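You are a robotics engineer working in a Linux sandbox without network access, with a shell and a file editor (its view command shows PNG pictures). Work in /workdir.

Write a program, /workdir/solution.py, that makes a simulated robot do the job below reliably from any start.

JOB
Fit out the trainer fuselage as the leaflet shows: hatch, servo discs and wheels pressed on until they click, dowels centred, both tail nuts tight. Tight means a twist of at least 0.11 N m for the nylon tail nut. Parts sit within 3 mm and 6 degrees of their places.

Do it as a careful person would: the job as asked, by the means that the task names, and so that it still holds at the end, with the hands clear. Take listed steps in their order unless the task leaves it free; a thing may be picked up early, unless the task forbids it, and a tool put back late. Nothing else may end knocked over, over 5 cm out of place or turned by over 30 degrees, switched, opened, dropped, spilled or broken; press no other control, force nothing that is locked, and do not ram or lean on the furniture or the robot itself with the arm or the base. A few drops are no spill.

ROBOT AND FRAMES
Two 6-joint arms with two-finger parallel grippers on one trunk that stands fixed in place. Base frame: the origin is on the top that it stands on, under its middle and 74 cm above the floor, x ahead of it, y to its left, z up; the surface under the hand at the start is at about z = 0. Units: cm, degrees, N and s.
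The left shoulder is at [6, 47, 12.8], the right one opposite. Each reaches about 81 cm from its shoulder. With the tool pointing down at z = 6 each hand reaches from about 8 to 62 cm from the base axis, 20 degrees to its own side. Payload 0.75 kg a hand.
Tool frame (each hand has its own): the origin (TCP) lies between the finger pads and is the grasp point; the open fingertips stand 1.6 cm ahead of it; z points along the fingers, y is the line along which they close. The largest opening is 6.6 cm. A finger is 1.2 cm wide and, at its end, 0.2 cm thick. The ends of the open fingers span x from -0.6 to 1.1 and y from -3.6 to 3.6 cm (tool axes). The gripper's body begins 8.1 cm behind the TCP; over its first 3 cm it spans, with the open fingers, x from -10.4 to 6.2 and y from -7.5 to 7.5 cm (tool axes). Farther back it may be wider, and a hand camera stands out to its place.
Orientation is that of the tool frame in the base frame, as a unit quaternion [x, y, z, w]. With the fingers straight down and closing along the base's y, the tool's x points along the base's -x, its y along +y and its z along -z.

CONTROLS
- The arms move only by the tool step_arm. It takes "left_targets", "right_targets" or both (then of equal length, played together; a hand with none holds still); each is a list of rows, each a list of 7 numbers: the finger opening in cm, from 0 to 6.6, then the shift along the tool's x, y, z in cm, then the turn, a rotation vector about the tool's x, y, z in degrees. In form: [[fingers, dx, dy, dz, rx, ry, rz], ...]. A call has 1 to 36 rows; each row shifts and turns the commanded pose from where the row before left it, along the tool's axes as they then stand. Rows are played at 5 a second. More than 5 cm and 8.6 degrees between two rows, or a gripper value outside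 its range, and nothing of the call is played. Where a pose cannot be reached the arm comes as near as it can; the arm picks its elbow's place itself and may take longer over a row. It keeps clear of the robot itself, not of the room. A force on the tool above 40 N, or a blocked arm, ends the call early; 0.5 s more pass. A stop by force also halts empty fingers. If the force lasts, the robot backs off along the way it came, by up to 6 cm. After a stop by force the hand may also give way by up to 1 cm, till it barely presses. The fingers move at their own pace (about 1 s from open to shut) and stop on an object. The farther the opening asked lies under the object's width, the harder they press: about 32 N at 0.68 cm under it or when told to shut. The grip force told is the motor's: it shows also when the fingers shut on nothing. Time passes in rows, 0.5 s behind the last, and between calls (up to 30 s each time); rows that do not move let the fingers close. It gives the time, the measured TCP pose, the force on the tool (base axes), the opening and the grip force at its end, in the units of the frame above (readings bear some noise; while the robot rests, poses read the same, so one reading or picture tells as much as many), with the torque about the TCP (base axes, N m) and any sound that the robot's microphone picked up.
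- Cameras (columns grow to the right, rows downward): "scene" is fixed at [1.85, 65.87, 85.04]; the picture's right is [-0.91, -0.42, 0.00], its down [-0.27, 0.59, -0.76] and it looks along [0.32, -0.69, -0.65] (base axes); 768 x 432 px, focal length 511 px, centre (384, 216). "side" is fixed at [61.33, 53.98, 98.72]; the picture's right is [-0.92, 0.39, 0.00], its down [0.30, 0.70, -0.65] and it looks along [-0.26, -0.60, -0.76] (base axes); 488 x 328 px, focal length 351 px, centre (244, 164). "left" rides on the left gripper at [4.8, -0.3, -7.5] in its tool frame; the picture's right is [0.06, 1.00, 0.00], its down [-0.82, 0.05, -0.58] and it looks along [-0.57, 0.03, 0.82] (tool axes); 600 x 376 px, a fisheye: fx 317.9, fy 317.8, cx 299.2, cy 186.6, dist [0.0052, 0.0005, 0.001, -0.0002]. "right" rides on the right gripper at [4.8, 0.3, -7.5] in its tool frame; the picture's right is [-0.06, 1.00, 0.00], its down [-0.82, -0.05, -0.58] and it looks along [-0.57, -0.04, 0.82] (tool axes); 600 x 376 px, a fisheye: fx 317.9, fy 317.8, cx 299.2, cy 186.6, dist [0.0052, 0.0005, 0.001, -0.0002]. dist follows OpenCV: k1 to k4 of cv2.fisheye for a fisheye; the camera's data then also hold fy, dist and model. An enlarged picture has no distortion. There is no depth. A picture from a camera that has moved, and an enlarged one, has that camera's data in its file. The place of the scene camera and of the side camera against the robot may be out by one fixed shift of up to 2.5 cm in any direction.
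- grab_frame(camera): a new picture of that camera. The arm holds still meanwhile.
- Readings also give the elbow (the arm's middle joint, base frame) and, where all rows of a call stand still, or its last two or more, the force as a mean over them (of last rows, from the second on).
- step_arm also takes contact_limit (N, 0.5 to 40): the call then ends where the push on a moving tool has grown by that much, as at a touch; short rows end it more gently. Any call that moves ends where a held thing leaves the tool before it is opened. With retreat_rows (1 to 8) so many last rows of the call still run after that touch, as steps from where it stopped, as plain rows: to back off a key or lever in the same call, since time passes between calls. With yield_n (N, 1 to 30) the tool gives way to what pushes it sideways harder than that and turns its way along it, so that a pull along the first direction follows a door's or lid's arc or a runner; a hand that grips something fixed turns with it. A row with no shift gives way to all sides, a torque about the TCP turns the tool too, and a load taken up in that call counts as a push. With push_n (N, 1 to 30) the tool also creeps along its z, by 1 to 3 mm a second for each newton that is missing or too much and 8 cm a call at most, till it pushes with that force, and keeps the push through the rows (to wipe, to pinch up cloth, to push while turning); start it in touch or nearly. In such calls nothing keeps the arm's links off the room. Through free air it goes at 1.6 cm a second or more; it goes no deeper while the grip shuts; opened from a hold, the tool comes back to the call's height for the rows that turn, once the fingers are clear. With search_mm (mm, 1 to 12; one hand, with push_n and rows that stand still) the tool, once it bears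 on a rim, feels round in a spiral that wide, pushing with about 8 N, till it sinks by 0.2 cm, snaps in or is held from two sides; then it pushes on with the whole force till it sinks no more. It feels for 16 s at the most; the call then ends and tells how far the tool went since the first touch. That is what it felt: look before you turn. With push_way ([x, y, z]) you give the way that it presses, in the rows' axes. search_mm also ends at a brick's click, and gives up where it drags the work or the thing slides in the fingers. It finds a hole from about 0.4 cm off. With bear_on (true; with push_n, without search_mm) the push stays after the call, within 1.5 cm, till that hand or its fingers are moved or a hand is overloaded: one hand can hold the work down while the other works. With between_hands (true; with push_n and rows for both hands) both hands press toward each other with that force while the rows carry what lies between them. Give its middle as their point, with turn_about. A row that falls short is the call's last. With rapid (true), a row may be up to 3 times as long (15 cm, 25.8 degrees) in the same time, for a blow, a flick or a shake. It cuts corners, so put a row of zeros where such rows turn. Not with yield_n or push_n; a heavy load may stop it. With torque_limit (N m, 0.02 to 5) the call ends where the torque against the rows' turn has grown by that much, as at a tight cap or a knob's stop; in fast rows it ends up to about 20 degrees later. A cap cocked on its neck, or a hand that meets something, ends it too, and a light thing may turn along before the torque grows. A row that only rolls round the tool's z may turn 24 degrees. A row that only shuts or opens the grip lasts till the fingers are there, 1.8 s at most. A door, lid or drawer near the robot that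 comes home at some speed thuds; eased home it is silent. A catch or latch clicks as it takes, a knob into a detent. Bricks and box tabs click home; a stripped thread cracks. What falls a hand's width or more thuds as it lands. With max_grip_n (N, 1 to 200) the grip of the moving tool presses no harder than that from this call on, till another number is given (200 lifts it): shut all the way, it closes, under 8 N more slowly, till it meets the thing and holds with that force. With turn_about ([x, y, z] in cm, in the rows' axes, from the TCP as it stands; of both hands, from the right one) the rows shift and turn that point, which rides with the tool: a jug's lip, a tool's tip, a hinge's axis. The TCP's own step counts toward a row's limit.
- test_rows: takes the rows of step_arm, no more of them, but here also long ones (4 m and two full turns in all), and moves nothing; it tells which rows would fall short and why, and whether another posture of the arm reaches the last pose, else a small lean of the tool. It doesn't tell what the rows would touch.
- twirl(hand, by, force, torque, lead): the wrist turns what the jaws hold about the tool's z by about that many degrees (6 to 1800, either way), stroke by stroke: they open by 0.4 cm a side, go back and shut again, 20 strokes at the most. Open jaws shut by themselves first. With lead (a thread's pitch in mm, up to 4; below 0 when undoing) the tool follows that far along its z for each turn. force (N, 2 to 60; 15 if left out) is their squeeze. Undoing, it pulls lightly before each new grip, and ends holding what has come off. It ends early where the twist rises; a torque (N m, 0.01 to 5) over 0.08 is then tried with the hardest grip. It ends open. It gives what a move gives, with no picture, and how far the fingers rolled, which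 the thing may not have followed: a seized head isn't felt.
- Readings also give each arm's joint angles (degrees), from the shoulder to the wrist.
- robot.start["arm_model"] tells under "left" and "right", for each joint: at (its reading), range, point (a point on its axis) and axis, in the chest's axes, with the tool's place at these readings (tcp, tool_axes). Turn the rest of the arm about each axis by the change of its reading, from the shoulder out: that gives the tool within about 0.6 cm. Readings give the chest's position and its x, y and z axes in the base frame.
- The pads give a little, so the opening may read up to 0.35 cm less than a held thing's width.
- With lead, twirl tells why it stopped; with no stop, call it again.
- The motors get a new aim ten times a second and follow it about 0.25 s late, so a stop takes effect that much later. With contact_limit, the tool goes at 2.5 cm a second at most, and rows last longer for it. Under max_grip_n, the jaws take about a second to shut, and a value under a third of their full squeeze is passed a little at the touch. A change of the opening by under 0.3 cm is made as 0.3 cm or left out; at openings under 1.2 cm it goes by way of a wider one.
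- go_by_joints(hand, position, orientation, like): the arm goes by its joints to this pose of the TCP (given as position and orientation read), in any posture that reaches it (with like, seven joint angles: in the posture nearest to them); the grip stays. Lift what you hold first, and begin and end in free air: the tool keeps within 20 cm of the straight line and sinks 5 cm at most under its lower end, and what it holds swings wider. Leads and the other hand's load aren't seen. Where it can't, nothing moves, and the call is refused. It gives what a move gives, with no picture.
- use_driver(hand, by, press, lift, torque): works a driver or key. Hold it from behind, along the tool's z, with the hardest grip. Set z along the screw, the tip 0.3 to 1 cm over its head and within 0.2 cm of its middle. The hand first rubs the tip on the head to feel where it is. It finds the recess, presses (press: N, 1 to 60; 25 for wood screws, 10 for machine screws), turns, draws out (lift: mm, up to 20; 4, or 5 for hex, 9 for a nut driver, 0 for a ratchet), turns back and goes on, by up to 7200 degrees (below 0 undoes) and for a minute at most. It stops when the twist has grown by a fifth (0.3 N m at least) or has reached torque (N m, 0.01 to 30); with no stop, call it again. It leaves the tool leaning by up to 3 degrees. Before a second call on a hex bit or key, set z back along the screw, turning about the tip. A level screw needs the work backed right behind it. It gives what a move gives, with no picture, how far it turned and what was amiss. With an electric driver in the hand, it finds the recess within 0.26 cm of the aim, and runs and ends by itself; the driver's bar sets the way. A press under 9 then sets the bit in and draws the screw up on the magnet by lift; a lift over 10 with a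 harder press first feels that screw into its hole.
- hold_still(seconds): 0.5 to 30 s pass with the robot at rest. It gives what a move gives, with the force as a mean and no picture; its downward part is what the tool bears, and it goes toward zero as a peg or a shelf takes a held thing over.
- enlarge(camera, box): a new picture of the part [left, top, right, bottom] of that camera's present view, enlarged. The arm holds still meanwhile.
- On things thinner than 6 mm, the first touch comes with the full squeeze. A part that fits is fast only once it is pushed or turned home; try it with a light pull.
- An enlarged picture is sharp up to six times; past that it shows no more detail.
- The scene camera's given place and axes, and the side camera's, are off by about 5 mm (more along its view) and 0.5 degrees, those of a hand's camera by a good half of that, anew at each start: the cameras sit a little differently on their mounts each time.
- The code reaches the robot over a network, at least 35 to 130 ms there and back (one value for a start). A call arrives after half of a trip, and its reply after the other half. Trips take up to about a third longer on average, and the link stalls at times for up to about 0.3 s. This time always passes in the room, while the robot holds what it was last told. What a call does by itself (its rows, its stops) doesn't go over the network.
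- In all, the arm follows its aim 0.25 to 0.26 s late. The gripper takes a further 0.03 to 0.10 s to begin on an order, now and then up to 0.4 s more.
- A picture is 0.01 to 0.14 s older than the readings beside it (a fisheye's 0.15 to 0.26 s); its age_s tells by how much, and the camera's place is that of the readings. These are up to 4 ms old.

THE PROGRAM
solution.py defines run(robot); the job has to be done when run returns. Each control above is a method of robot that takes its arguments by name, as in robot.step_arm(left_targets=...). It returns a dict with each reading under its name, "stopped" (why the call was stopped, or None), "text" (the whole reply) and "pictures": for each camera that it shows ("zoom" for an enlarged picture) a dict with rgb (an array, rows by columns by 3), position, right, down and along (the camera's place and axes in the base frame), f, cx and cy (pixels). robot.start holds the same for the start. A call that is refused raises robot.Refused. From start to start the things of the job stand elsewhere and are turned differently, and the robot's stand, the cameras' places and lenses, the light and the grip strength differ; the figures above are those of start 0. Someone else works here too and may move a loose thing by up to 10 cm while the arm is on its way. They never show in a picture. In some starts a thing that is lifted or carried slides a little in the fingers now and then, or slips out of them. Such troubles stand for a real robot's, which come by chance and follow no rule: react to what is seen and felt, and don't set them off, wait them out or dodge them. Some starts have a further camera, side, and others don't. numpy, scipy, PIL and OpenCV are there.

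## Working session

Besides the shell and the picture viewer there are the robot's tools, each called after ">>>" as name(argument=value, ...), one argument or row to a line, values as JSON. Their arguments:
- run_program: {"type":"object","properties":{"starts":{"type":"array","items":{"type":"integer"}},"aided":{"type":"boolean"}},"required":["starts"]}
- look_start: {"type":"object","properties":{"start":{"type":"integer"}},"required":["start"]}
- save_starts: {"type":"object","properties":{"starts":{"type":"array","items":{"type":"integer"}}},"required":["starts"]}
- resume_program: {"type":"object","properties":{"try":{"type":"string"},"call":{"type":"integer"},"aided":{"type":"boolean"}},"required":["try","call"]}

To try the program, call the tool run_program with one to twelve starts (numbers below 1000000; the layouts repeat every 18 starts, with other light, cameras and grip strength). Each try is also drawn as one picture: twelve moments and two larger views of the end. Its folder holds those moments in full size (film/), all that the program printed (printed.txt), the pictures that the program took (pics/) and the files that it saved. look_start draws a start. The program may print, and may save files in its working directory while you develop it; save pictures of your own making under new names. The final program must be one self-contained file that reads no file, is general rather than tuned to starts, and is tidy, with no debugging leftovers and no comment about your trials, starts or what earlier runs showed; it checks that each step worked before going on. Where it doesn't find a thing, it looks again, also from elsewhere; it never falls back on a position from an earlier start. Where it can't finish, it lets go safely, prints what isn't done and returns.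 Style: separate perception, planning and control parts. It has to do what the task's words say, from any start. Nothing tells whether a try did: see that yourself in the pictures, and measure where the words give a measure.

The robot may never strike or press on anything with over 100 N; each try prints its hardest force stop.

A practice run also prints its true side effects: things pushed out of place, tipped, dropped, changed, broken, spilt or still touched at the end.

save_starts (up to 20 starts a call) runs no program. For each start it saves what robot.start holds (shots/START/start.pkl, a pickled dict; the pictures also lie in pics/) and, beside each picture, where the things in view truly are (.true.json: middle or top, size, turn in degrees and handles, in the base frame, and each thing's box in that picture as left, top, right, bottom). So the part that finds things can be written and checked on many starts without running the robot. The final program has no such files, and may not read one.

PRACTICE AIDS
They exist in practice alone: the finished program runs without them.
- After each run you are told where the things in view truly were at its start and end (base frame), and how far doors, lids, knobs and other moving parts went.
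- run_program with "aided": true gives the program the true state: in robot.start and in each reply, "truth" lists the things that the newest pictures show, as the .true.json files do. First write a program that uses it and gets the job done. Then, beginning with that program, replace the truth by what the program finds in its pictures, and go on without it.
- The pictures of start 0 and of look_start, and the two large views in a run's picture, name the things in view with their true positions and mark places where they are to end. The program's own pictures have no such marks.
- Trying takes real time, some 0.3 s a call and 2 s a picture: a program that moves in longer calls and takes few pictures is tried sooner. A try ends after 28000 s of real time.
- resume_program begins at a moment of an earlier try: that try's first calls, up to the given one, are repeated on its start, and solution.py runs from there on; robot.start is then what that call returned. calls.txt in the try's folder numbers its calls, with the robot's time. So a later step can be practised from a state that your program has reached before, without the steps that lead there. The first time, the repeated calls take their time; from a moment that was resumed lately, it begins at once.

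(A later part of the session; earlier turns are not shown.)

```bash
cd /workdir && cat src/70_job.py
```

```text
# ======================================================================================================
# THE JOB
# ======================================================================================================
WIDE, CLOSE = [95, 0, 505, 10], [100, 0, 500, 200]
FUSELAGE_VIEWS = [("right", (-25, 2, 10)), ("right", (-50, 0, 10)), ("left", (-6, 2, 10))]
TABLE_VIEWS = [(14, -9), (15, 12), (14, 27), (-6, 22), (-26, 22), (-46, 21), (-65, 14), (-66, -2)]
APPROACH = ((1.5, 0), (0.8, 1), (0.2, 0.7))


class Job:
    def __init__(self, robot):
        self.robot, self.calibration, self.scene = robot, Calibration(robot.start), Scene()
        self.planner = Planner(self.calibration, self.scene)
        self.hands = {side: Hand(robot, self.calibration, side) for side in SIDES}

    # ---- moving and looking
    def go(self, hand, joints, opening=None):
        hand.fingers = hand.fingers if opening is None else opening
        balls = hand.balls() if opening is None else np.vstack([hand.balls(), hand.balls(opening)])
        hand.travel(self.planner.route(hand.side, hand.joints, joints, balls, hand.load))

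    def park(self, hand):
        if np.abs(hand.joints - PARKED[hand.side]).max() > 5:
            self.go(hand, PARKED[hand.side])

    def move(self, hand, tool, opening=None):
        """Takes a tool to a pose, after sending the other arm home."""
        self.park(next(other for other in self.hands.values() if other is not hand))
        joints = self.calibration.joints(hand.side, tool)
        if np.isnan(joints).any():
            raise Trouble("out of reach")
        self.go(hand, joints, opening)

    def look(self, hand, box):
        return Sight(self.calibration, hand.side, hand.picture(box), hand.opening)

    def look_at(self, point, sides=SIDES, distance=38):
        side, tool = self.planner.view(np.array(point, float), distance, sides)
        self.move(self.hands[side], tool, MAX_OPENING)
        return self.look(self.hands[side], WIDE)

    # ---- finding things
    def survey(self):
        picture = Picture(self.robot.start["pictures"]["scene"])
        colouring = Colouring(picture, inverse(self.calibration.fuselage) @ picture.camera)
        self.calibration.move_fuselage(notice_fuselage(colouring, (24, 15, 20)))
        sights = []
        for side, point in FUSELAGE_VIEWS:
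            sight = self.look_at(point, [side], 34)
            sight.fix_on_fingers()
            if not sights:
                self.calibration.move_fuselage(notice_fuselage(sight.colouring(), (9, 6, 4), sight.hand()))
            if not sight.fix_on_fuselage():
                raise Trouble("the fuselage was not found")
            sights.append(sight)
        sights = []
        for x, y in TABLE_VIEWS:
            sights.append(self.look_at((x, y, 0), ["left" if x > -15 else "right"]))
            sights[-1].fix_on_fuselage()
        for thing in self.scene.adopt([thing for sight in sights for thing in sight.candidates(KIT)]):
            self.scene.stands += placed(thing.kind.stand, thing.pose)

    def update_from(self, sight):
        """Forgets the loose things that a picture should show and doesn't, and takes in the missing ones that it shows."""
        sight.fix_on_fuselage(self.scene.solids())
        for thing in list(self.scene.loose):
            if sight.shows(thing):
                seen = sight.measure(thing, thing.leeway(0.2, 2), self.scene.solids(thing))
                if seen.quality < 0.5:
                    self.scene.loose.remove(thing)
        self.scene.adopt(sight.candidates([kind for kind in KIT if self.scene.missing(kind)]))

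    def search(self, kind, last):
        """Looks for a missing thing: first where it was last, then farther and farther from there."""
        for x, y in [last, *sorted(TABLE_VIEWS, key=lambda view: np.linalg.norm(view - last))]:
            self.update_from(self.look_at((x, y, 0)))
            if not self.scene.missing(kind):
                return

    def locate(self, hand, thing):
        """Measures from close by where a thing lies."""
        seen = self.look(hand, CLOSE).measure(thing, thing.leeway(0.4, 4), self.scene.solids(thing))
        if seen.quality < 0.52:
            raise Trouble("it is not where it was")
        thing.pose = seen.pose

    # ---- picking up
    def take(self, hand, plan):
        thing, grip = plan.thing, plan.grip
        back = approach_distance(thing.kind, grip)
        self.move(hand, plan.pick(back), grip.open)
        thing.pose = plan.lying
        self.locate(hand, thing)
        plan.lying = thing.pose
        way = plan.pick()[:3, 2]
        for before, trust in APPROACH:
            hand.creep(plan.pick(back - 2.2), way, before, trust)
        if back > 4:
            hand.stroke(plan.pick(back - 2), plan.pick(1.2), 0.7)
        hand.creep(plan.pick(0.6), way, 0.05, 0.6)
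        hand.creep(plan.pick(), way, 0)
        hand.set_fingers(0)
        print(thing.kind.name, "grip miss", hand.miss(plan.pick(), (0.3, 0, 1.6)), "width", hand.opening - grip.width, "tilt", 180 - lean(hand.tool), hand.side, hand.reply[hand.side + "_finger_force"])  # DBG
        if abs(hand.opening - grip.width + 0.15) > 0.4 or hand.opening < 0.15:
            raise Trouble("the fingers missed it")
        hand.load, hand.hold, hand.span = thing, inverse(hand.tool) @ thing.pose, hand.opening

    def check_hold(self, hand, measure=True):
        """Takes a picture and measures in it how the load sits in the fingers."""
        sight, kind, others = self.look(hand, CLOSE), hand.load.kind, self.scene.solids(hand.load)
        tip = shift(0.3, 0, 1.2)
        if measure:
            held = sight.measure_held(kind, hand.hold, doubt(0.15, 2.5, tip), others)
            for enough, along, about in ((0.85, 0.5, 8), (0.5, 1.0, 20)):
                if held.quality < enough:
                    slid = sight.measure_held(kind, hand.hold, doubt([along, 0.1, along], [2.5, about, 2.5], tip), others)
                    held = slid if slid.quality > max(held.quality + 0.06, 0.5) else held
            if held.quality < 0.33:
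                raise Trouble("it is not in the hand as it was")
            hand.hold = held.pose
        sight.carried = placed(kind.solids, hand.hold)
        return sight

    def make_room(self, thing, seat):
        """Swings the tailplane round on its stand, to where the hand has room to grip it."""
        hand = self.hands["right"]
        self.move(hand, shift(z=3) @ self.planner.nudge(thing, seat)[0], 3)
        self.locate(hand, thing)
        start, goal, due = self.planner.nudge(thing, seat)
        self.move(hand, shift(z=3) @ start, 0)
        for before, trust in (*APPROACH, (0, 0.5)):
            hand.creep(start, -UP, before, trust)
        print("nudging", thing.pose[:3, 3], heading(thing.pose), start[:3, 3], start[:3, 2], hand.miss(start, (0.3, 0, 1.6)))  # DBG
        hand.stroke(start, goal, 0.3)
        thing.pose = due
        hand.stroke(goal, blend(goal, start, 0.25))
        hand.slide(shift(z=4) @ hand.tool)
        hand.set_fingers(3)
        self.locate(hand, thing)
        print("dragged to", thing.pose[:3, 3], heading(thing.pose), "due", due[:3, 3], heading(due))  # DBG

    # ---- putting in
    def take_bearings(self, hand, measure_hold=True):
        self.check_hold(hand, measure_hold).fix_on_fuselage(self.scene.solids(hand.load))

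    def back_off(self, hand, distance):
        hand.slide(self.planner.withdrawal(hand.side, hand.tool, hand.balls(), distance))

    def inspect(self, hand, plan):
        """Whether the part that was just let go is seen to sit in its place."""
        thing, seat, sight = plan.thing, plan.seat, self.look(hand, CLOSE)
        sight.fix_on_fuselage(self.scene.solids())
        leeway = doubt(0.2, 2.5, pose(thing.centre))
        if seat.second:
            thing.pose = seat.before(seat.shortfall(thing.pose)[0]) @ plan.seated
            leeway = doubt(0.03 + 0.35 * np.abs(seat.way), 0.4, pose(thing.centre))
        seen = sight.measure(thing, leeway, self.scene.solids(thing))
        short, aside = seat.shortfall(seen.pose)
        print(seat.name, "seen", seen.quality, "short", short, "aside", aside, "angle", angle_between(seen.pose, plan.seated))  # DBG
        if seen.quality < 0.45:
            raise Trouble("it is not where it was put")
        thing.pose = seen.pose
        if seat.clicks:
            return hand.clicked() and np.hypot(short, aside) < 0.6
        return aside < 0.3 and abs(short - seat.short) < (0.2 if seat.second else 0.3)

    def put_back(self, hand, plan):
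        """Draws the load out of its seat and lays it where it came from."""
        short, aside = plan.seat.shortfall(hand.tool @ hand.hold)
        if short < plan.seat.clear and aside < 1.5:
            hand.slide(plan.seat.before(plan.seat.clear - short) @ hand.tool, 0.5)
        spot = Seat.spot(plan.thing.kind, plan.lying)
        Insertion(self, hand, Plan(0, plan.side, plan.grip, plan.thing, plan.lying, spot, plan.lying)).carry_out()

    # ---- tightening
    def tighten(self, nut, seat):
        """Turns a nut stroke by stroke till it stops the hand twice running; tells whether it is then seen to be down."""
        side, tools, entry = self.planner.swing(nut, seat)
        hand, stops = self.hands[side], 0
        self.move(hand, tools[entry] @ shift(z=-2.5), NUT_OPENING)
        self.look(hand, CLOSE).fix_on_fuselage(self.scene.solids())
        for before, trust in (*APPROACH, (0, 0.5)):
            hand.creep(tools[entry], tools[entry][:3, 2], before, trust)
        marks = np.linspace(0, len(tools) - 1, int(len(tools) / 1.5) + 2)
        path = np.array([np.interp(marks, np.arange(len(tools)), joint) for joint in self.calibration.joints(side, tools).T]).T
        reached = lambda: np.linalg.norm(path - hand.joints, axis=1).argmin()
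        print(seat.name, "swing", len(tools), entry, tools[0][:3, 2], tools[-1][:3, 2])  # DBG
        for stroke in range(800 // (len(tools) - 3)):
            hand.follow(path[reached()::-1], NUT_OPENING)
            if stroke and not stops:
                hand.bias = np.clip(hand.bias + 0.5 * (hand.joints - path[0]), -1.5, 1.5)
            miss = hand.miss(tools[0], (0.3, 0, 1.2)) @ tools[0][:3, :3]  # DBG
            try:
                hand.follow(path, 0, torque_limit=0.16)
                stops = 0
            except Stopped:
                stops += 1
            print("stroke", stroke, miss, reached(), "of", len(path), hand.opening, -hand.reply[side + "_moment"][2], hand.reply["stopped"] or "", hand.sounds)  # DBG
            if stops > 2:
                break
        hand.set_fingers(NUT_OPENING)
        self.back_off(hand, 3)
        sight = self.look(hand, CLOSE)
        sight.fix_on_fuselage(self.scene.solids())
        seen = sight.measure(nut, doubt(0.2, 1, pose(nut.centre)), self.scene.solids(nut))
        print(seat.name, "strokes", stroke, "seen", seen.quality, seen.pose[:3, 3] - seat.pose[:3, 3])  # DBG
        return stops > 2

    # ---- the steps
    def next_plan(self, seat):
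        """The next move that brings a part nearer to this seat."""
        if self.scene.missing(seat.kind):
            self.search(seat.kind, seat.pose[:2, 3] + (0, 15))
        things = [thing for thing in self.scene.loose if thing.kind is seat.kind]
        if not things:
            raise Trouble("it was not found")
        covered = [thing for thing in self.planner.covered(seat) if thing.kind is NUT] if seat.kind is TAILPLANE else []
        plan = covered and self.planner.relay(covered[0], SEATS[15])
        return plan or self.planner.choose([thing for thing in things if seat.holds(thing.pose)] or things, seat)

    def carry_out(self, plan):
        hand = self.hands[plan.side]
        hand.sounds = ""
        self.take(hand, plan)
        if not plan.seat.holds(plan.lying):
            hand.slide(self.planner.lift(hand.side, hand.tool, hand.balls(), plan.thing))
            self.check_hold(hand)
        Insertion(self, hand, plan).carry_out()
        return self.inspect(hand, plan)

    def recover(self, plan):
        """Frees the hand after a trouble, and finds the part again; tells whether it is in its place after all."""
        hand, thing = self.hands[plan.side], plan.thing
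        self.planner.setbacks.append((plan.side, plan.put() if hand.load else plan.pick()))
        if hand.load and not plan.seat.holds(plan.lying) and not hand.clicked():
            with contextlib.suppress(Trouble):
                self.put_back(hand, plan)
        if hand.load or hand.fingers < hand.opening or hand.fingers == 0:
            if hand.load:
                thing.pose, hand.load = hand.tool @ hand.hold, None
            hand.set_fingers(hand.opening + 1.3)
            self.back_off(hand, 4)
        if plan.seat.holds(thing.pose):
            with contextlib.suppress(Trouble):
                return self.inspect(hand, plan)
        self.scene.loose.remove(thing)
        self.search(thing.kind, thing.centre[:2])
        return False

    def fit_part(self, seat):
        """Fits a part in its seat, in a limited number of moves."""
        for _ in range(9):
            plan = self.next_plan(seat)
            if plan is None and seat.kind is TAILPLANE:
                self.make_room(next(thing for thing in self.scene.loose if thing.kind is TAILPLANE), seat)
                continue
            if plan is None:
                raise Trouble("no grip reaches both the part and its place")
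            try:
                placed_well = self.carry_out(plan)
            except Trouble as trouble:
                print(seat.name, "TROUBLE", trouble, "at", plan.thing.centre, "from", apply(plan.lying, plan.thing.kind.centre))  # DBG
                placed_well = self.recover(plan)
            if placed_well and plan.seat is seat:
                plan.thing.pose = plan.seated
                self.scene.loose.remove(plan.thing)
                self.scene.fitted.append(plan.thing)
                return plan.thing
            if plan.seat is seat:  # DBG
                print(seat.name, "NOT SEATED")  # DBG
        raise Trouble("it would not go into its place")

    def do_step(self, seat):
        thing = self.fit_part(seat)
        if seat.kind is NUT and not self.tighten(thing, seat):
            raise Trouble("it did not come tight")


def run(robot):
    job = Job(robot)
    job.survey()
    for seat in SEATS:
        try:
            job.do_step(seat)
        except Trouble as trouble:
            print(seat.name, "FAILED", trouble)
    for hand in job.hands.values():
        job.park(hand)
```

```bash
cd /workdir && cat src/10_geometry.py src/15_arm.py src/20_solids.py src/30_shapes.py src/32_parts.py
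```

```text
import contextlib
import copy
import itertools

import cv2
import numpy as np
from scipy import ndimage
from scipy.spatial import ConvexHull
from scipy.spatial.transform import Rotation

# ======================================================================================================
# GEOMETRY  (centimetres and degrees; a pose is a 4 x 4 matrix)
# ======================================================================================================
UP = np.array([0.0, 0.0, 1.0])
RANDOM = np.random.default_rng(1)


def pose(position=(0, 0, 0), turn=None):
    matrix = np.eye(4)
    matrix[:3, 3] = position
    if turn is not None:
        matrix[:3, :3] = turn
    return matrix


def shift(x=0.0, y=0.0, z=0.0):
    return pose((x, y, z))


def spin(axis, degrees):
    """A turn about "x", "y", "z" or a unit vector."""
    axis = np.eye(3)["xyz".index(axis)] if isinstance(axis, str) else np.asarray(axis, float)
    return pose(turn=turn_matrix(axis * np.radians(degrees)))


def turn_matrix(vector):
    return cv2.Rodrigues(np.asarray(vector, float))[0]


def turn_vector(matrix):
    return Rotation.from_matrix(matrix[:3, :3]).as_rotvec()


def inverse(matrix):
    return pose(-matrix[:3, :3].T @ matrix[:3, 3], matrix[:3, :3].T)


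def apply(matrix, points):
    return np.asarray(points, float) @ matrix[:3, :3].T + matrix[:3, 3]


def unit(vector):
    vector = np.asarray(vector, float)
    return vector / np.maximum(np.linalg.norm(vector, axis=-1, keepdims=True), 1e-12)


def angle_between(first, second):
    return np.degrees(np.linalg.norm(turn_vector(inverse(first) @ second)))


def heading(matrix):
    return np.degrees(np.arctan2(matrix[1, 0], matrix[0, 0]))


def lean(matrix):
    return np.degrees(np.arccos(np.clip(matrix[2, 2], -1, 1)))


def wrap(degrees, period=360.0):
    return (degrees + period / 2) % period - period / 2


def blend(first, second, share):
    turn = first[:3, :3] @ turn_matrix(share * turn_vector(inverse(first) @ second))
    return pose(first[:3, 3] + share * (second[:3, 3] - first[:3, 3]), turn)


def twist_pose(twist):
    """The small motion [shift, turn in radians] as a pose."""
    return pose(twist[:3], turn_matrix(twist[3:]))


def pose_twist(matrix):
    return np.r_[matrix[:3, 3], turn_vector(matrix)]


def adjoint(matrix):
    """Carries a twist from a frame into the frame in which that one has this pose."""
    turn, (x, y, z) = matrix[:3, :3], matrix[:3, 3]
    result = np.kron(np.eye(2), turn)
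    result[:3, 3:] = np.array([[0, -z, y], [z, 0, -x], [-y, x, 0]]) @ turn
    return result


def doubt(shifts, turns, frame=None):
    """Covariance of a twist with these deviations (cm, degrees) along and about the axes of a frame."""
    spread = np.r_[np.broadcast_to(shifts, 3), np.radians(np.broadcast_to(turns, 3))]
    root = np.diag(spread) if frame is None else adjoint(frame) * spread
    return root @ root.T


def carried(covariance, frame):
    return adjoint(frame) @ covariance @ adjoint(frame).T



# ======================================================================================================
# KINEMATICS
# ======================================================================================================
class Kinematics:
    """Waist, shoulder, elbow and a roll-pitch-roll wrist, with the lengths and limits of the robot's arm model."""

    def __init__(self, start, side):
        model, joints = start["arm_model"][side], [0, 1, 3, 4, 5, 6]
        points = np.array(model["point"])
        upper = points[3] - points[1]
        self.shoulder = points[1] + [0, 0, start["chest position"][2]]
        self.lengths = np.linalg.norm([upper, points[5] - points[3], model["tcp"] - points[5]], axis=1)
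        self.bend = np.degrees(np.arctan2(np.cross(UP, upper) @ model["axis"][1], upper[2])) - model["at"][1]
        self.limits = np.array(model["range"])[joints]

    def frames(self, joints):
        """The frames of the six joints, then the tool's."""
        upper = self.lengths[0] * np.array([np.sin(np.radians(self.bend)), 0, np.cos(np.radians(self.bend))])
        links = [self.shoulder, 0 * UP, upper, self.lengths[1] * UP, 0 * UP, 0 * UP]
        frames = [np.eye(4)]
        for link, axis, angle in zip(links, "zyyzyz", joints):
            frames.append(frames[-1] @ pose(link) @ spin(axis, angle))
        return frames[1:] + [frames[-1] @ shift(z=self.lengths[2])]

    def tool(self, joints):
        return self.frames(joints)[-1]

    def twists(self, joints):
        """The motion of the tool, as a twist in the base frame, for one degree of each joint (columns)."""
        axes = [(frame[:3, 3], frame[:3, "xyz".index(axis)]) for frame, axis in zip(self.frames(joints), "zyyzyz")]
        return np.radians([np.r_[np.cross(point, axis), axis] for point, axis in axes]).T

    def solve(self, tools):
        """Joint angles for tool poses, with the elbow up and the wrist bent down; NaN where they are too far."""
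        upper, fore, hand = self.lengths
        x, y, z = np.moveaxis(tools[..., :3, 3] - hand * tools[..., :3, 2] - self.shoulder, -1, 0)
        waist, distance = np.arctan2(y, x), np.sqrt(x * x + y * y + z * z)
        with np.errstate(invalid="ignore"):
            fold = np.arccos((distance ** 2 - upper ** 2 - fore ** 2) / (2 * upper * fore))
        raised = np.arctan2(np.hypot(x, y), z) - np.arctan2(fore * np.sin(fold), upper + fore * np.cos(fold))
        c, s, cp, sp = np.cos(waist), np.sin(waist), np.cos(raised + fold), np.sin(raised + fold)
        forearm = np.moveaxis(np.array([[c * cp, s * cp, -sp], [-s, c, 0 * c], [c * sp, s * sp, cp]]), (0, 1), (-2, -1))
        w = forearm @ tools[..., :3, :3]
        wrist = np.arctan2(w[..., 1, 2], w[..., 0, 2]), np.arccos(w[..., 2, 2].clip(-1, 1)), np.arctan2(w[..., 2, 1], -w[..., 2, 0])
        return np.degrees(np.stack([waist, raised, fold, *wrist], axis=-1)) + [0, -self.bend, self.bend, 0, 0, 0]

    @staticmethod
    def sweep(first, second):
        """Roughly how many centimetres the hand travels between two sets of joint angles."""
        return np.linalg.norm((second - first) * [0.85, 0.85, 0.7, 0.35, 0.35, 0.2])

    def slack(self, joints):
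        """Degrees left to the nearest joint limit, stretched elbow or straight wrist; below zero out of reach."""
        low = np.maximum(self.limits[:, 0], [-110, -180, self.bend + 12, -110, 14, -180])
        high = np.minimum(self.limits[:, 1], [110, 180, 165, 110, 180, 180])
        return np.nan_to_num(np.minimum(joints - low, high - joints).min(-1), nan=-90)

# ======================================================================================================
# SHAPES: everything is a union of convex solids
# ======================================================================================================
COLOURS = {
    "mat": (90, 108, 100), "red": (170, 48, 44), "white": (215, 217, 217), "ply": (185, 165, 126),
    "brown": (82, 58, 42), "black": (36, 37, 38), "foam": (46, 46, 54), "navy": (24, 28, 66),
    "blue": (48, 76, 146), "yellow": (200, 158, 40), "slate": (66, 71, 76), "rack": (94, 106, 122),
    "cream": (218, 217, 202), "beech": (134, 102, 70), "brass": (140, 122, 80), "lining": (176, 174, 168),
    "steel": (150, 152, 156), "hole": (70, 70, 70),
}
COLOUR_NAMES = list(COLOURS)
LOG_COLOURS = np.log(np.array(list(COLOURS.values())) + 20.0)
CHANGEABLE = np.array([name in ("steel", "brass", "hole") for name in COLOUR_NAMES])
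DULL = np.array([name in ("steel", "hole", "lining", "slate") for name in COLOUR_NAMES])


class Solid:
    """The convex hull of points. `faces` gives other colours by outward direction; a solid that is not `traced`
    hides what lies behind it but its own outline is not looked for."""

    def __init__(self, points, colour, faces=(), traced=True):
        self.points = np.asarray(points, float)
        self.colour, self.faces, self.traced = colour, faces, traced
        self.planes = None

    def prepare(self):
        if self.planes is not None:
            return self
        hull = ConvexHull(self.points)
        _, first, face = np.unique(np.round(hull.equations, 5) + 0.0, axis=0, return_index=True, return_inverse=True)
        self.planes, face = hull.equations[first], face.ravel()
        facet, corner = np.nonzero(face[:, None] < face[hull.neighbors])
        self.ends = np.c_[hull.simplices[facet, (corner + 1) % 3], hull.simplices[facet, (corner + 2) % 3]]
        self.sides = np.c_[face[facet], face[hull.neighbors[facet, corner]]]
        normals = self.planes[:, :3]
        self.sharp = np.sum(normals[self.sides[:, 0]] * normals[self.sides[:, 1]], axis=1) < 0.6
        self.paint = np.full(len(normals), COLOUR_NAMES.index(self.colour))
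        for direction, colour in self.faces:
            self.paint[normals @ direction > 0.9] = COLOUR_NAMES.index(colour)
        self.centre = (self.points.min(0) + self.points.max(0)) / 2
        self.radius = np.linalg.norm(self.points - self.centre, axis=1).max()
        return self

    def moved(self, matrix, traced=None):
        other = copy.copy(self.prepare())
        other.points, other.centre = apply(matrix, self.points), apply(matrix, self.centre)
        normals = self.planes[:, :3] @ matrix[:3, :3].T
        other.planes = np.c_[normals, self.planes[:, 3] - normals @ matrix[:3, 3]]
        other.traced = self.traced if traced is None else self.traced and traced
        return other


def placed(solids, matrix, traced=None):
    return [solid.moved(matrix, traced) for solid in solids]


def span(size):
    return (-size / 2, size / 2) if np.isscalar(size) else size


def box(x, y, z, colour, rounding=0.0, **more):
    """Each extent is a pair of bounds, or a width about zero."""
    low, high = np.sort([span(x), span(y), span(z)], axis=1).T
    signs = np.array(list(itertools.product((-1, 1), repeat=3)))
    corners = np.where(signs < 0, low + rounding, high - rounding)
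    if rounding:
        octant = unit([p for p in itertools.product(range(5), repeat=3) if sum(p) == 4])
        corners = (corners[:, None] + rounding * signs[:, None] * octant).reshape(-1, 3)
    return Solid(corners, colour, **more)


def prism(outline, axis, bounds, colour, **more):
    return Solid([np.insert(np.array(p, float), "xyz".index(axis), b) for b in span(bounds) for p in outline], colour, **more)


def turned(profile, axis, centre, colour, sides=24, **more):
    """A turned solid from (radius, place along the axis) pairs; `centre` holds the two other coordinates."""
    angles = np.arange(sides) * 2 * np.pi / sides
    ring = np.c_[np.cos(angles), np.sin(angles)]
    points = [np.insert(ring * radius + centre, "xyz".index(axis), at, axis=1) for radius, at in profile]
    return Solid(np.vstack(points), colour, **more)


def rod(radius, axis, centre, bounds, colour, **more):
    return turned([(radius, at) for at in span(bounds)], axis, centre, colour, **more)


def cast(solids, rays):
    """Depth, colour index and normal of what rays from the origin meet first."""
    depth, paint, normal = np.full(len(rays), np.inf), np.zeros(len(rays), int), np.zeros((len(rays), 3))
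    directions = unit(rays)
    for solid in solids:
        reach = solid.centre @ solid.centre - solid.radius ** 2
        near = np.nonzero(directions @ solid.centre > np.sqrt(reach))[0] if reach > 0 else np.arange(len(rays))
        if not len(near):
            continue
        slope = rays[near] @ solid.planes[:, :3].T
        slope[slope == 0] = 1e-12
        crossing = -solid.planes[:, 3] / slope
        entries = np.where(slope < 0, crossing, -np.inf)
        face = entries.argmax(1)
        entry = entries[np.arange(len(near)), face]
        hit = (entry < np.where(slope > 0, crossing, np.inf).min(1)) & (entry > 0) & (entry < depth[near])
        depth[near[hit]], paint[near[hit]] = entry[hit], solid.paint[face[hit]]
        normal[near[hit]] = solid.planes[face[hit], :3]
    return depth, paint, normal


# The fuselage's frame: origin on the table under the firewall, x towards the nose, y to the aircraft's left.
RIM, TRAY, BAY_FLOOR, TAIL_SEAT = 13.0, 11.4, 8.2, 13.2
POCKETS = ((-16.0, 1.55, 2.65), (-21.0, 1.45, 2.3), (-25.5, 1.05, 2.05), (-29.9, 1.05, 2.05), (-34.3, 1.05, 2.05))
DOWEL_HOLES, DOWEL_HEIGHT = (-13.4, -37.6), 12.1
STUD_X, STUD_Y, STUD_TOP = -55.35, 3.3, 15.43
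AXLE_X, AXLE_Z, COLLAR_Y, AXLE_END = -9.5, 4.0, 8.8, 11.0
END_WALL, BACK_WALL, TAPE_LINE = -76.5, -30.5, 26.0


def fuselage_shape():
    tray = dict(z=(TRAY - 0.5, TRAY), colour="brown", faces=[(UP, "ply")])
    solids = [box(x, 7.2, (6, RIM), "ply") for x in ((-0.5, 0), (-12.5, -12), (-39, -38.5))]
    front = -12.5
    for x, half_length, half_width in POCKETS:
        solids.append(box((x + half_length, front), 7.2, **tray))
        front = x - half_length
        solids += [box((front, x + half_length), (side * half_width, side * 3.6), **tray) for side in (1, -1)]
    solids += [
        box((-38.5, front), 7.2, **tray),
        box((-23.5, -12.5), 7.2, (6, 9.9), "foam", traced=False),
        box((-38.5, -23.5), 7.2, (6, 6.4), "foam", traced=False),
        box((-12, -0.5), 7.2, (6, BAY_FLOOR), "ply"),
        box((-2.5, -2.0), 4.3, (BAY_FLOOR, 8.9), "black"),
        box((-11.7, -11.2), 4.3, (BAY_FLOOR, 8.9), "black"),
        Solid([(x, side * y, z) for x, y, heights in ((-39, 4, (6, RIM)), (-59.3, 0.9, (11, 12.92)))
               for side in (1, -1) for z in heights], "red"),
        box((STUD_X - 3, STUD_X + 3), 9.04, (12.92, TAIL_SEAT), "ply"),
        box((-45.5, -1.5), 10.95, (0, 0.8), "brown"),
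        rod(1.4, "z", (2.2, 0), (9, 14.4), "steel", sides=12, traced=False),
        box((0, 5.7), 3.6, (8, 11), "steel", traced=False),
        turned([(1.8, 5.7), (1.7, 6.85), (1.2, 8), (0.1, 9.2)], "x", (0, 10), "red", sides=16),
        prism([(y, edge * z) for y, z in ((-10.5, 0.1), (-7, 0.9), (7, 0.9), (10.5, 0.1)) for edge in (1, -1)], "x", 0.7, "black",
              traced=False).moved(shift(6.33, 0, 10) @ spin("x", -17)),
    ]
    for x in (-4.0, -32.5):
        solids.append(box((x - 0.75, x + 0.75), 8.0, (0.8, 6), "brown"))
        solids += [box((x - 0.75, x + 0.75), (side * 4.02, side * 5.19), (0.8, 8.48), "brown") for side in (1, -1)]
    for side in (1, -1):
        outward = np.array([0, side, 0])
        leg = (AXLE_X - 1.1, AXLE_X + 1.1)
        solids += [
            box((-39, 0), (side * 3.6, side * 4.01), (6, RIM), "ply", faces=[(outward, "white"), (-outward, "lining")]),
            box((-39, 0), (side * 4.0, side * 4.015), (8.72, 10.62), "red"),
            box((-39, 0), (side * 4.0, side * 4.015), (7.88, 8.32), "navy"),
            box((-5.23, -2.0), (side * 2.12, side * 2.63), (BAY_FLOOR, 8.9), "black"),
            box((-11.7, -8.46), (side * 2.12, side * 2.63), (BAY_FLOOR, 8.9), "black"),
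            turned([(0.2, TAIL_SEAT), (0.2, STUD_TOP - 0.15), (0.11, STUD_TOP)], "z", (STUD_X, side * STUD_Y), "steel", sides=12),
            prism([(side * 3.5, 6.08), (side * 8.5, 5.11), (side * 8.5, 4.8), (side * 3.5, 5.77)], "x", leg, "steel"),
            box(leg, (side * 8.2, side * 8.5), (2.99, 5.11), "steel"),
            rod(0.47, "y", (AXLE_X, AXLE_Z), (side * 8.5, side * COLLAR_Y), "steel", sides=16),
            turned([(0.19, side * COLLAR_Y), (0.19, side * (AXLE_END - 0.15)), (0.11, side * AXLE_END)], "y", (AXLE_X, AXLE_Z),
                   "steel", sides=12),
        ]
        solids += [rod(0.35, "y", (x, DOWEL_HEIGHT), (side * 3.595, side * 4.015), "hole") for x in DOWEL_HOLES]
    return solids


def bench_shape():
    """The table, the walls, the leaflets on their shelves and the other kit beyond the tape."""
    leaflet = [(-13.75, 10.65), (-26.2, 38.3), (BACK_WALL, 38.3), (BACK_WALL, 10.65)]
    return [
        box((-90, 90), (-50, 70), (-9, 0), "mat"), box((-99, END_WALL), (-50, 90), (0, 120), "lining"),
        box((-90, 90), (-50, BACK_WALL), (0, 120), "lining"), prism(leaflet, "x", (-58.5, -16.5), "white"),
        box((-59.1, -15.85), (BACK_WALL, -13.3), (9.3, 10.65), "ply"), prism(leaflet, "x", (35, 80), "white"),
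        *[box((x - 0.6, x + 0.6), (BACK_WALL, -15.1), (0, 9.3), "ply") for x in (-57.5, -17.5)],
        box((35, 80), (BACK_WALL, -13.3), (0, 10.65), "ply"), box((TAPE_LINE + 2.5, 80), (-14, 22), (0, 4), "beech"),
        box((34, 80), (-14, 22), (0, 9), "black")]


class Kind:
    """A sort of thing. Its frame lies under its middle, x forward; it looks the same after `period` degrees about z.
    `mark` is the colour by which it is first noticed; `stand` is what it is laid out on, at the height `raised`."""

    def __init__(self, name, solids, mark, period=360, stand=(), raised=0.0):
        self.name, self.solids, self.mark, self.period = name, solids, COLOUR_NAMES.index(mark), period
        self.stand, self.rests = stand, [shift(z=raised)]
        self.points = np.vstack([solid.points for solid in solids])
        self.centre = (self.points.min(0) + self.points.max(0)) / 2
        self.radius = np.linalg.norm(self.points - self.centre, axis=1).max()
        self.marked_area = max(ConvexHull(solid.points[:, :2]).volume for solid in solids if solid.colour == mark)


def mirrored(outline):
    return [(x, side * y) for x, y in outline for side in (1, -1)]


def bore(radius, centre, top):
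    return rod(radius, "z", centre, (top - 0.1, top + 0.004), "hole", sides=16)


SHAFT_Y, SHAFT_TOP, FLANGE = 1.0, 4.2, 2.62
WHEEL_RADIUS, WHEEL_HALF_WIDTH, DOWEL_HALF_LENGTH, FIN_THICKNESS, RIB_Y = 2.697, 0.845, 5.8, 0.6, 6.8
TYRE = [(radius, side * y) for radius, y in ((WHEEL_RADIUS, 0), (2.61, 0.46), (2.34, 0.76), (2.07, WHEEL_HALF_WIDTH)) for side in (1, -1)]

FUSELAGE = Kind("fuselage", fuselage_shape(), "red")
TANK = Kind("tank", [
    box(8.6, 4, (0, 3.8), "cream", 0.6), rod(0.87, "x", (0, 2.38), (4.3, 4.8), "black"),
    prism([(2.41, 0), (1.01, 0.8), (1.01, -0.8)], "z", (3.7, 3.804), "red"),
    *[rod(0.16, "x", (y, 2.35), (4.3, 5.6), "brass", sides=8) for y in (0.4, -0.4)]], "cream")
HATCH = Kind("hatch", [
    box(12.4, 8, (0.48, 0.96), "red", 0.18), box(3.4, 1.6, (0.7, 2.2), "white", 0.26),
    box(10.8, 6.9, (0, 0.48), "ply", traced=False)], "red", 180)
PACK = Kind("battery pack", [box(3, 5.2, (0, 2.8), "yellow", 0.37)], "yellow", 180)
RECEIVER = Kind("receiver", [box(2.8, 4.5, (0, 1.8), "slate", 0.18), box(2.2, 3.8, (1.7, 1.82), "white")], "white", 180)
SERVO = Kind("servo", [
    box(2, 4, (0, 3.6), "blue", 0.15), box(1.9, 5.4, (FLANGE, 2.83), "blue"), rod(0.8, "z", (0, SHAFT_Y), (3.5, 3.8), "blue"),
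    turned([(0.26, 3.8), (0.26, 4.12), (0.2, SHAFT_TOP)], "z", (0, SHAFT_Y), "brass", sides=12)], "blue")
DISC = Kind("servo disc", [
    turned([(1.16, 0.38), (1.2, 0.42), (1.2, 0.8), (1.16, 0.84)], "z", (0, 0), "white", sides=32),
    rod(0.6, "z", (0, 0), (0, 0.38), "white"), turned([(0.3, 0.84), (0.24, 0.92)], "z", (0, 0), "steel", sides=16)], "white", 0)
DOWEL = Kind("dowel", [
    turned([(0.22, -DOWEL_HALF_LENGTH), (0.3, -5.68), (0.3, 5.68), (0.22, DOWEL_HALF_LENGTH)], "y", (0, 0), "beech", sides=12)],
    "beech", 180, [box(2, (side * 3, side * 4.1), (-1.9, -0.1), "rack") for side in (1, -1)] + [box(3.3, 8.2, (-1.9, -1.6), "rack")], 1.9)
TAILPLANE = Kind("tailplane", [
    prism(mirrored([(4.0, 0), (1.8, 12), (0.6, 13), (-2.8, 13), (-3.6, 12.2)]), "z", (0, 0.6), "white"),
    *[box((-3.5, 1.7), (side * 8.6, side * 11.4), (0.5, 0.604), "red") for side in (1, -1)],
    *[bore(0.26, (0, side * STUD_Y), 0.6) for side in (1, -1)]], "white", 360,
    [box(7, (side * RIB_Y - 0.5, side * RIB_Y + 0.5), (-1.8, 0), "rack") for side in (1, -1)] + [box(7, 14, (-1.8, -1.5), "rack")], 1.8)
FIN = Kind("fin", [
    box(4, 9, (0, 0.4), "brown", faces=[(UP, "ply")]),
    prism([(4.0, 0.4), (-0.2, 10.4), (-1.2, 11.2), (-3.6, 11.2), (-4.4, 10), (-3.8, 0.4)], "y", FIN_THICKNESS, "red"),
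    box((-3.9, 0.5), FIN_THICKNESS + 0.01, (6.72, 8.18), "white"),
    *[bore(0.26, (0, side * STUD_Y), 0.4) for side in (1, -1)]], "red")
NUT = Kind("tail nut", [rod(0.9, "z", (0, 0), (0, 1.1), "black"), bore(0.24, (0, 0), 1.1)], "black", 0)
WHEEL = Kind("wheel", [
    turned(TYRE, "y", (0, 0), "black", sides=36), rod(1.43, "y", (0, 0), 1.7, "lining"), rod(0.25, "y", (0, 0), 1.71, "hole", sides=12)],
    "black", 180, [box(4.2, 2.9, (-3.07, -2.15), "rack"), box(8.6, 3.7, (-3.07, -2.75), "rack")], 3.07)


def finger_shape(opening):
    """Both fingers in the tool's frame."""
    root = [(-1.93, 0.49, -3.2), (1.73, 0.28, -3.2), (-2.1, 2.3, -3.2), (1.78, 2.36, -3.2)]
    tip = [(x, y, 1.6) for x in (-0.14, 0.87) for y in (-0.016, 0.15)]
    bulge = [(-2.57, 0.67, -5), (-2.57, 2.7, -5), (2.62, 0.8, -4.45), (2.62, 2.63, -4.45), (2.8, 0.8, -5.2), (2.8, 2.7, -5.2)]
    bulge += [(x, y, -8) for x in (-2, 2) for y in (0.45, 2.7)]
    return [Solid([(x, side * (y + opening / 2), z) for x, y, z in points], "black")
            for side in (1, -1) for points in (root + tip, root + bulge)]


def gripper_shape():
    """The gripper behind the fingers: rail, camera and its stalk, motor, the block on its back, and the wrist."""
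    rail = prism([(-1.9, -8), (1.9, -8), (-3, -10.4), (2.8, -10.4)], "y", 15, "black")
    extents = [((2.8, 6.2), 2.8, (-10.4, -7.9)), ((-4, 1.5), 3.6, (-17, -10)), ((-10.6, -4), 4.8, (-14, -9.7)), (8, 8, (-24, -14))]
    return [rail] + [box(*extent, "black") for extent in extents]
```

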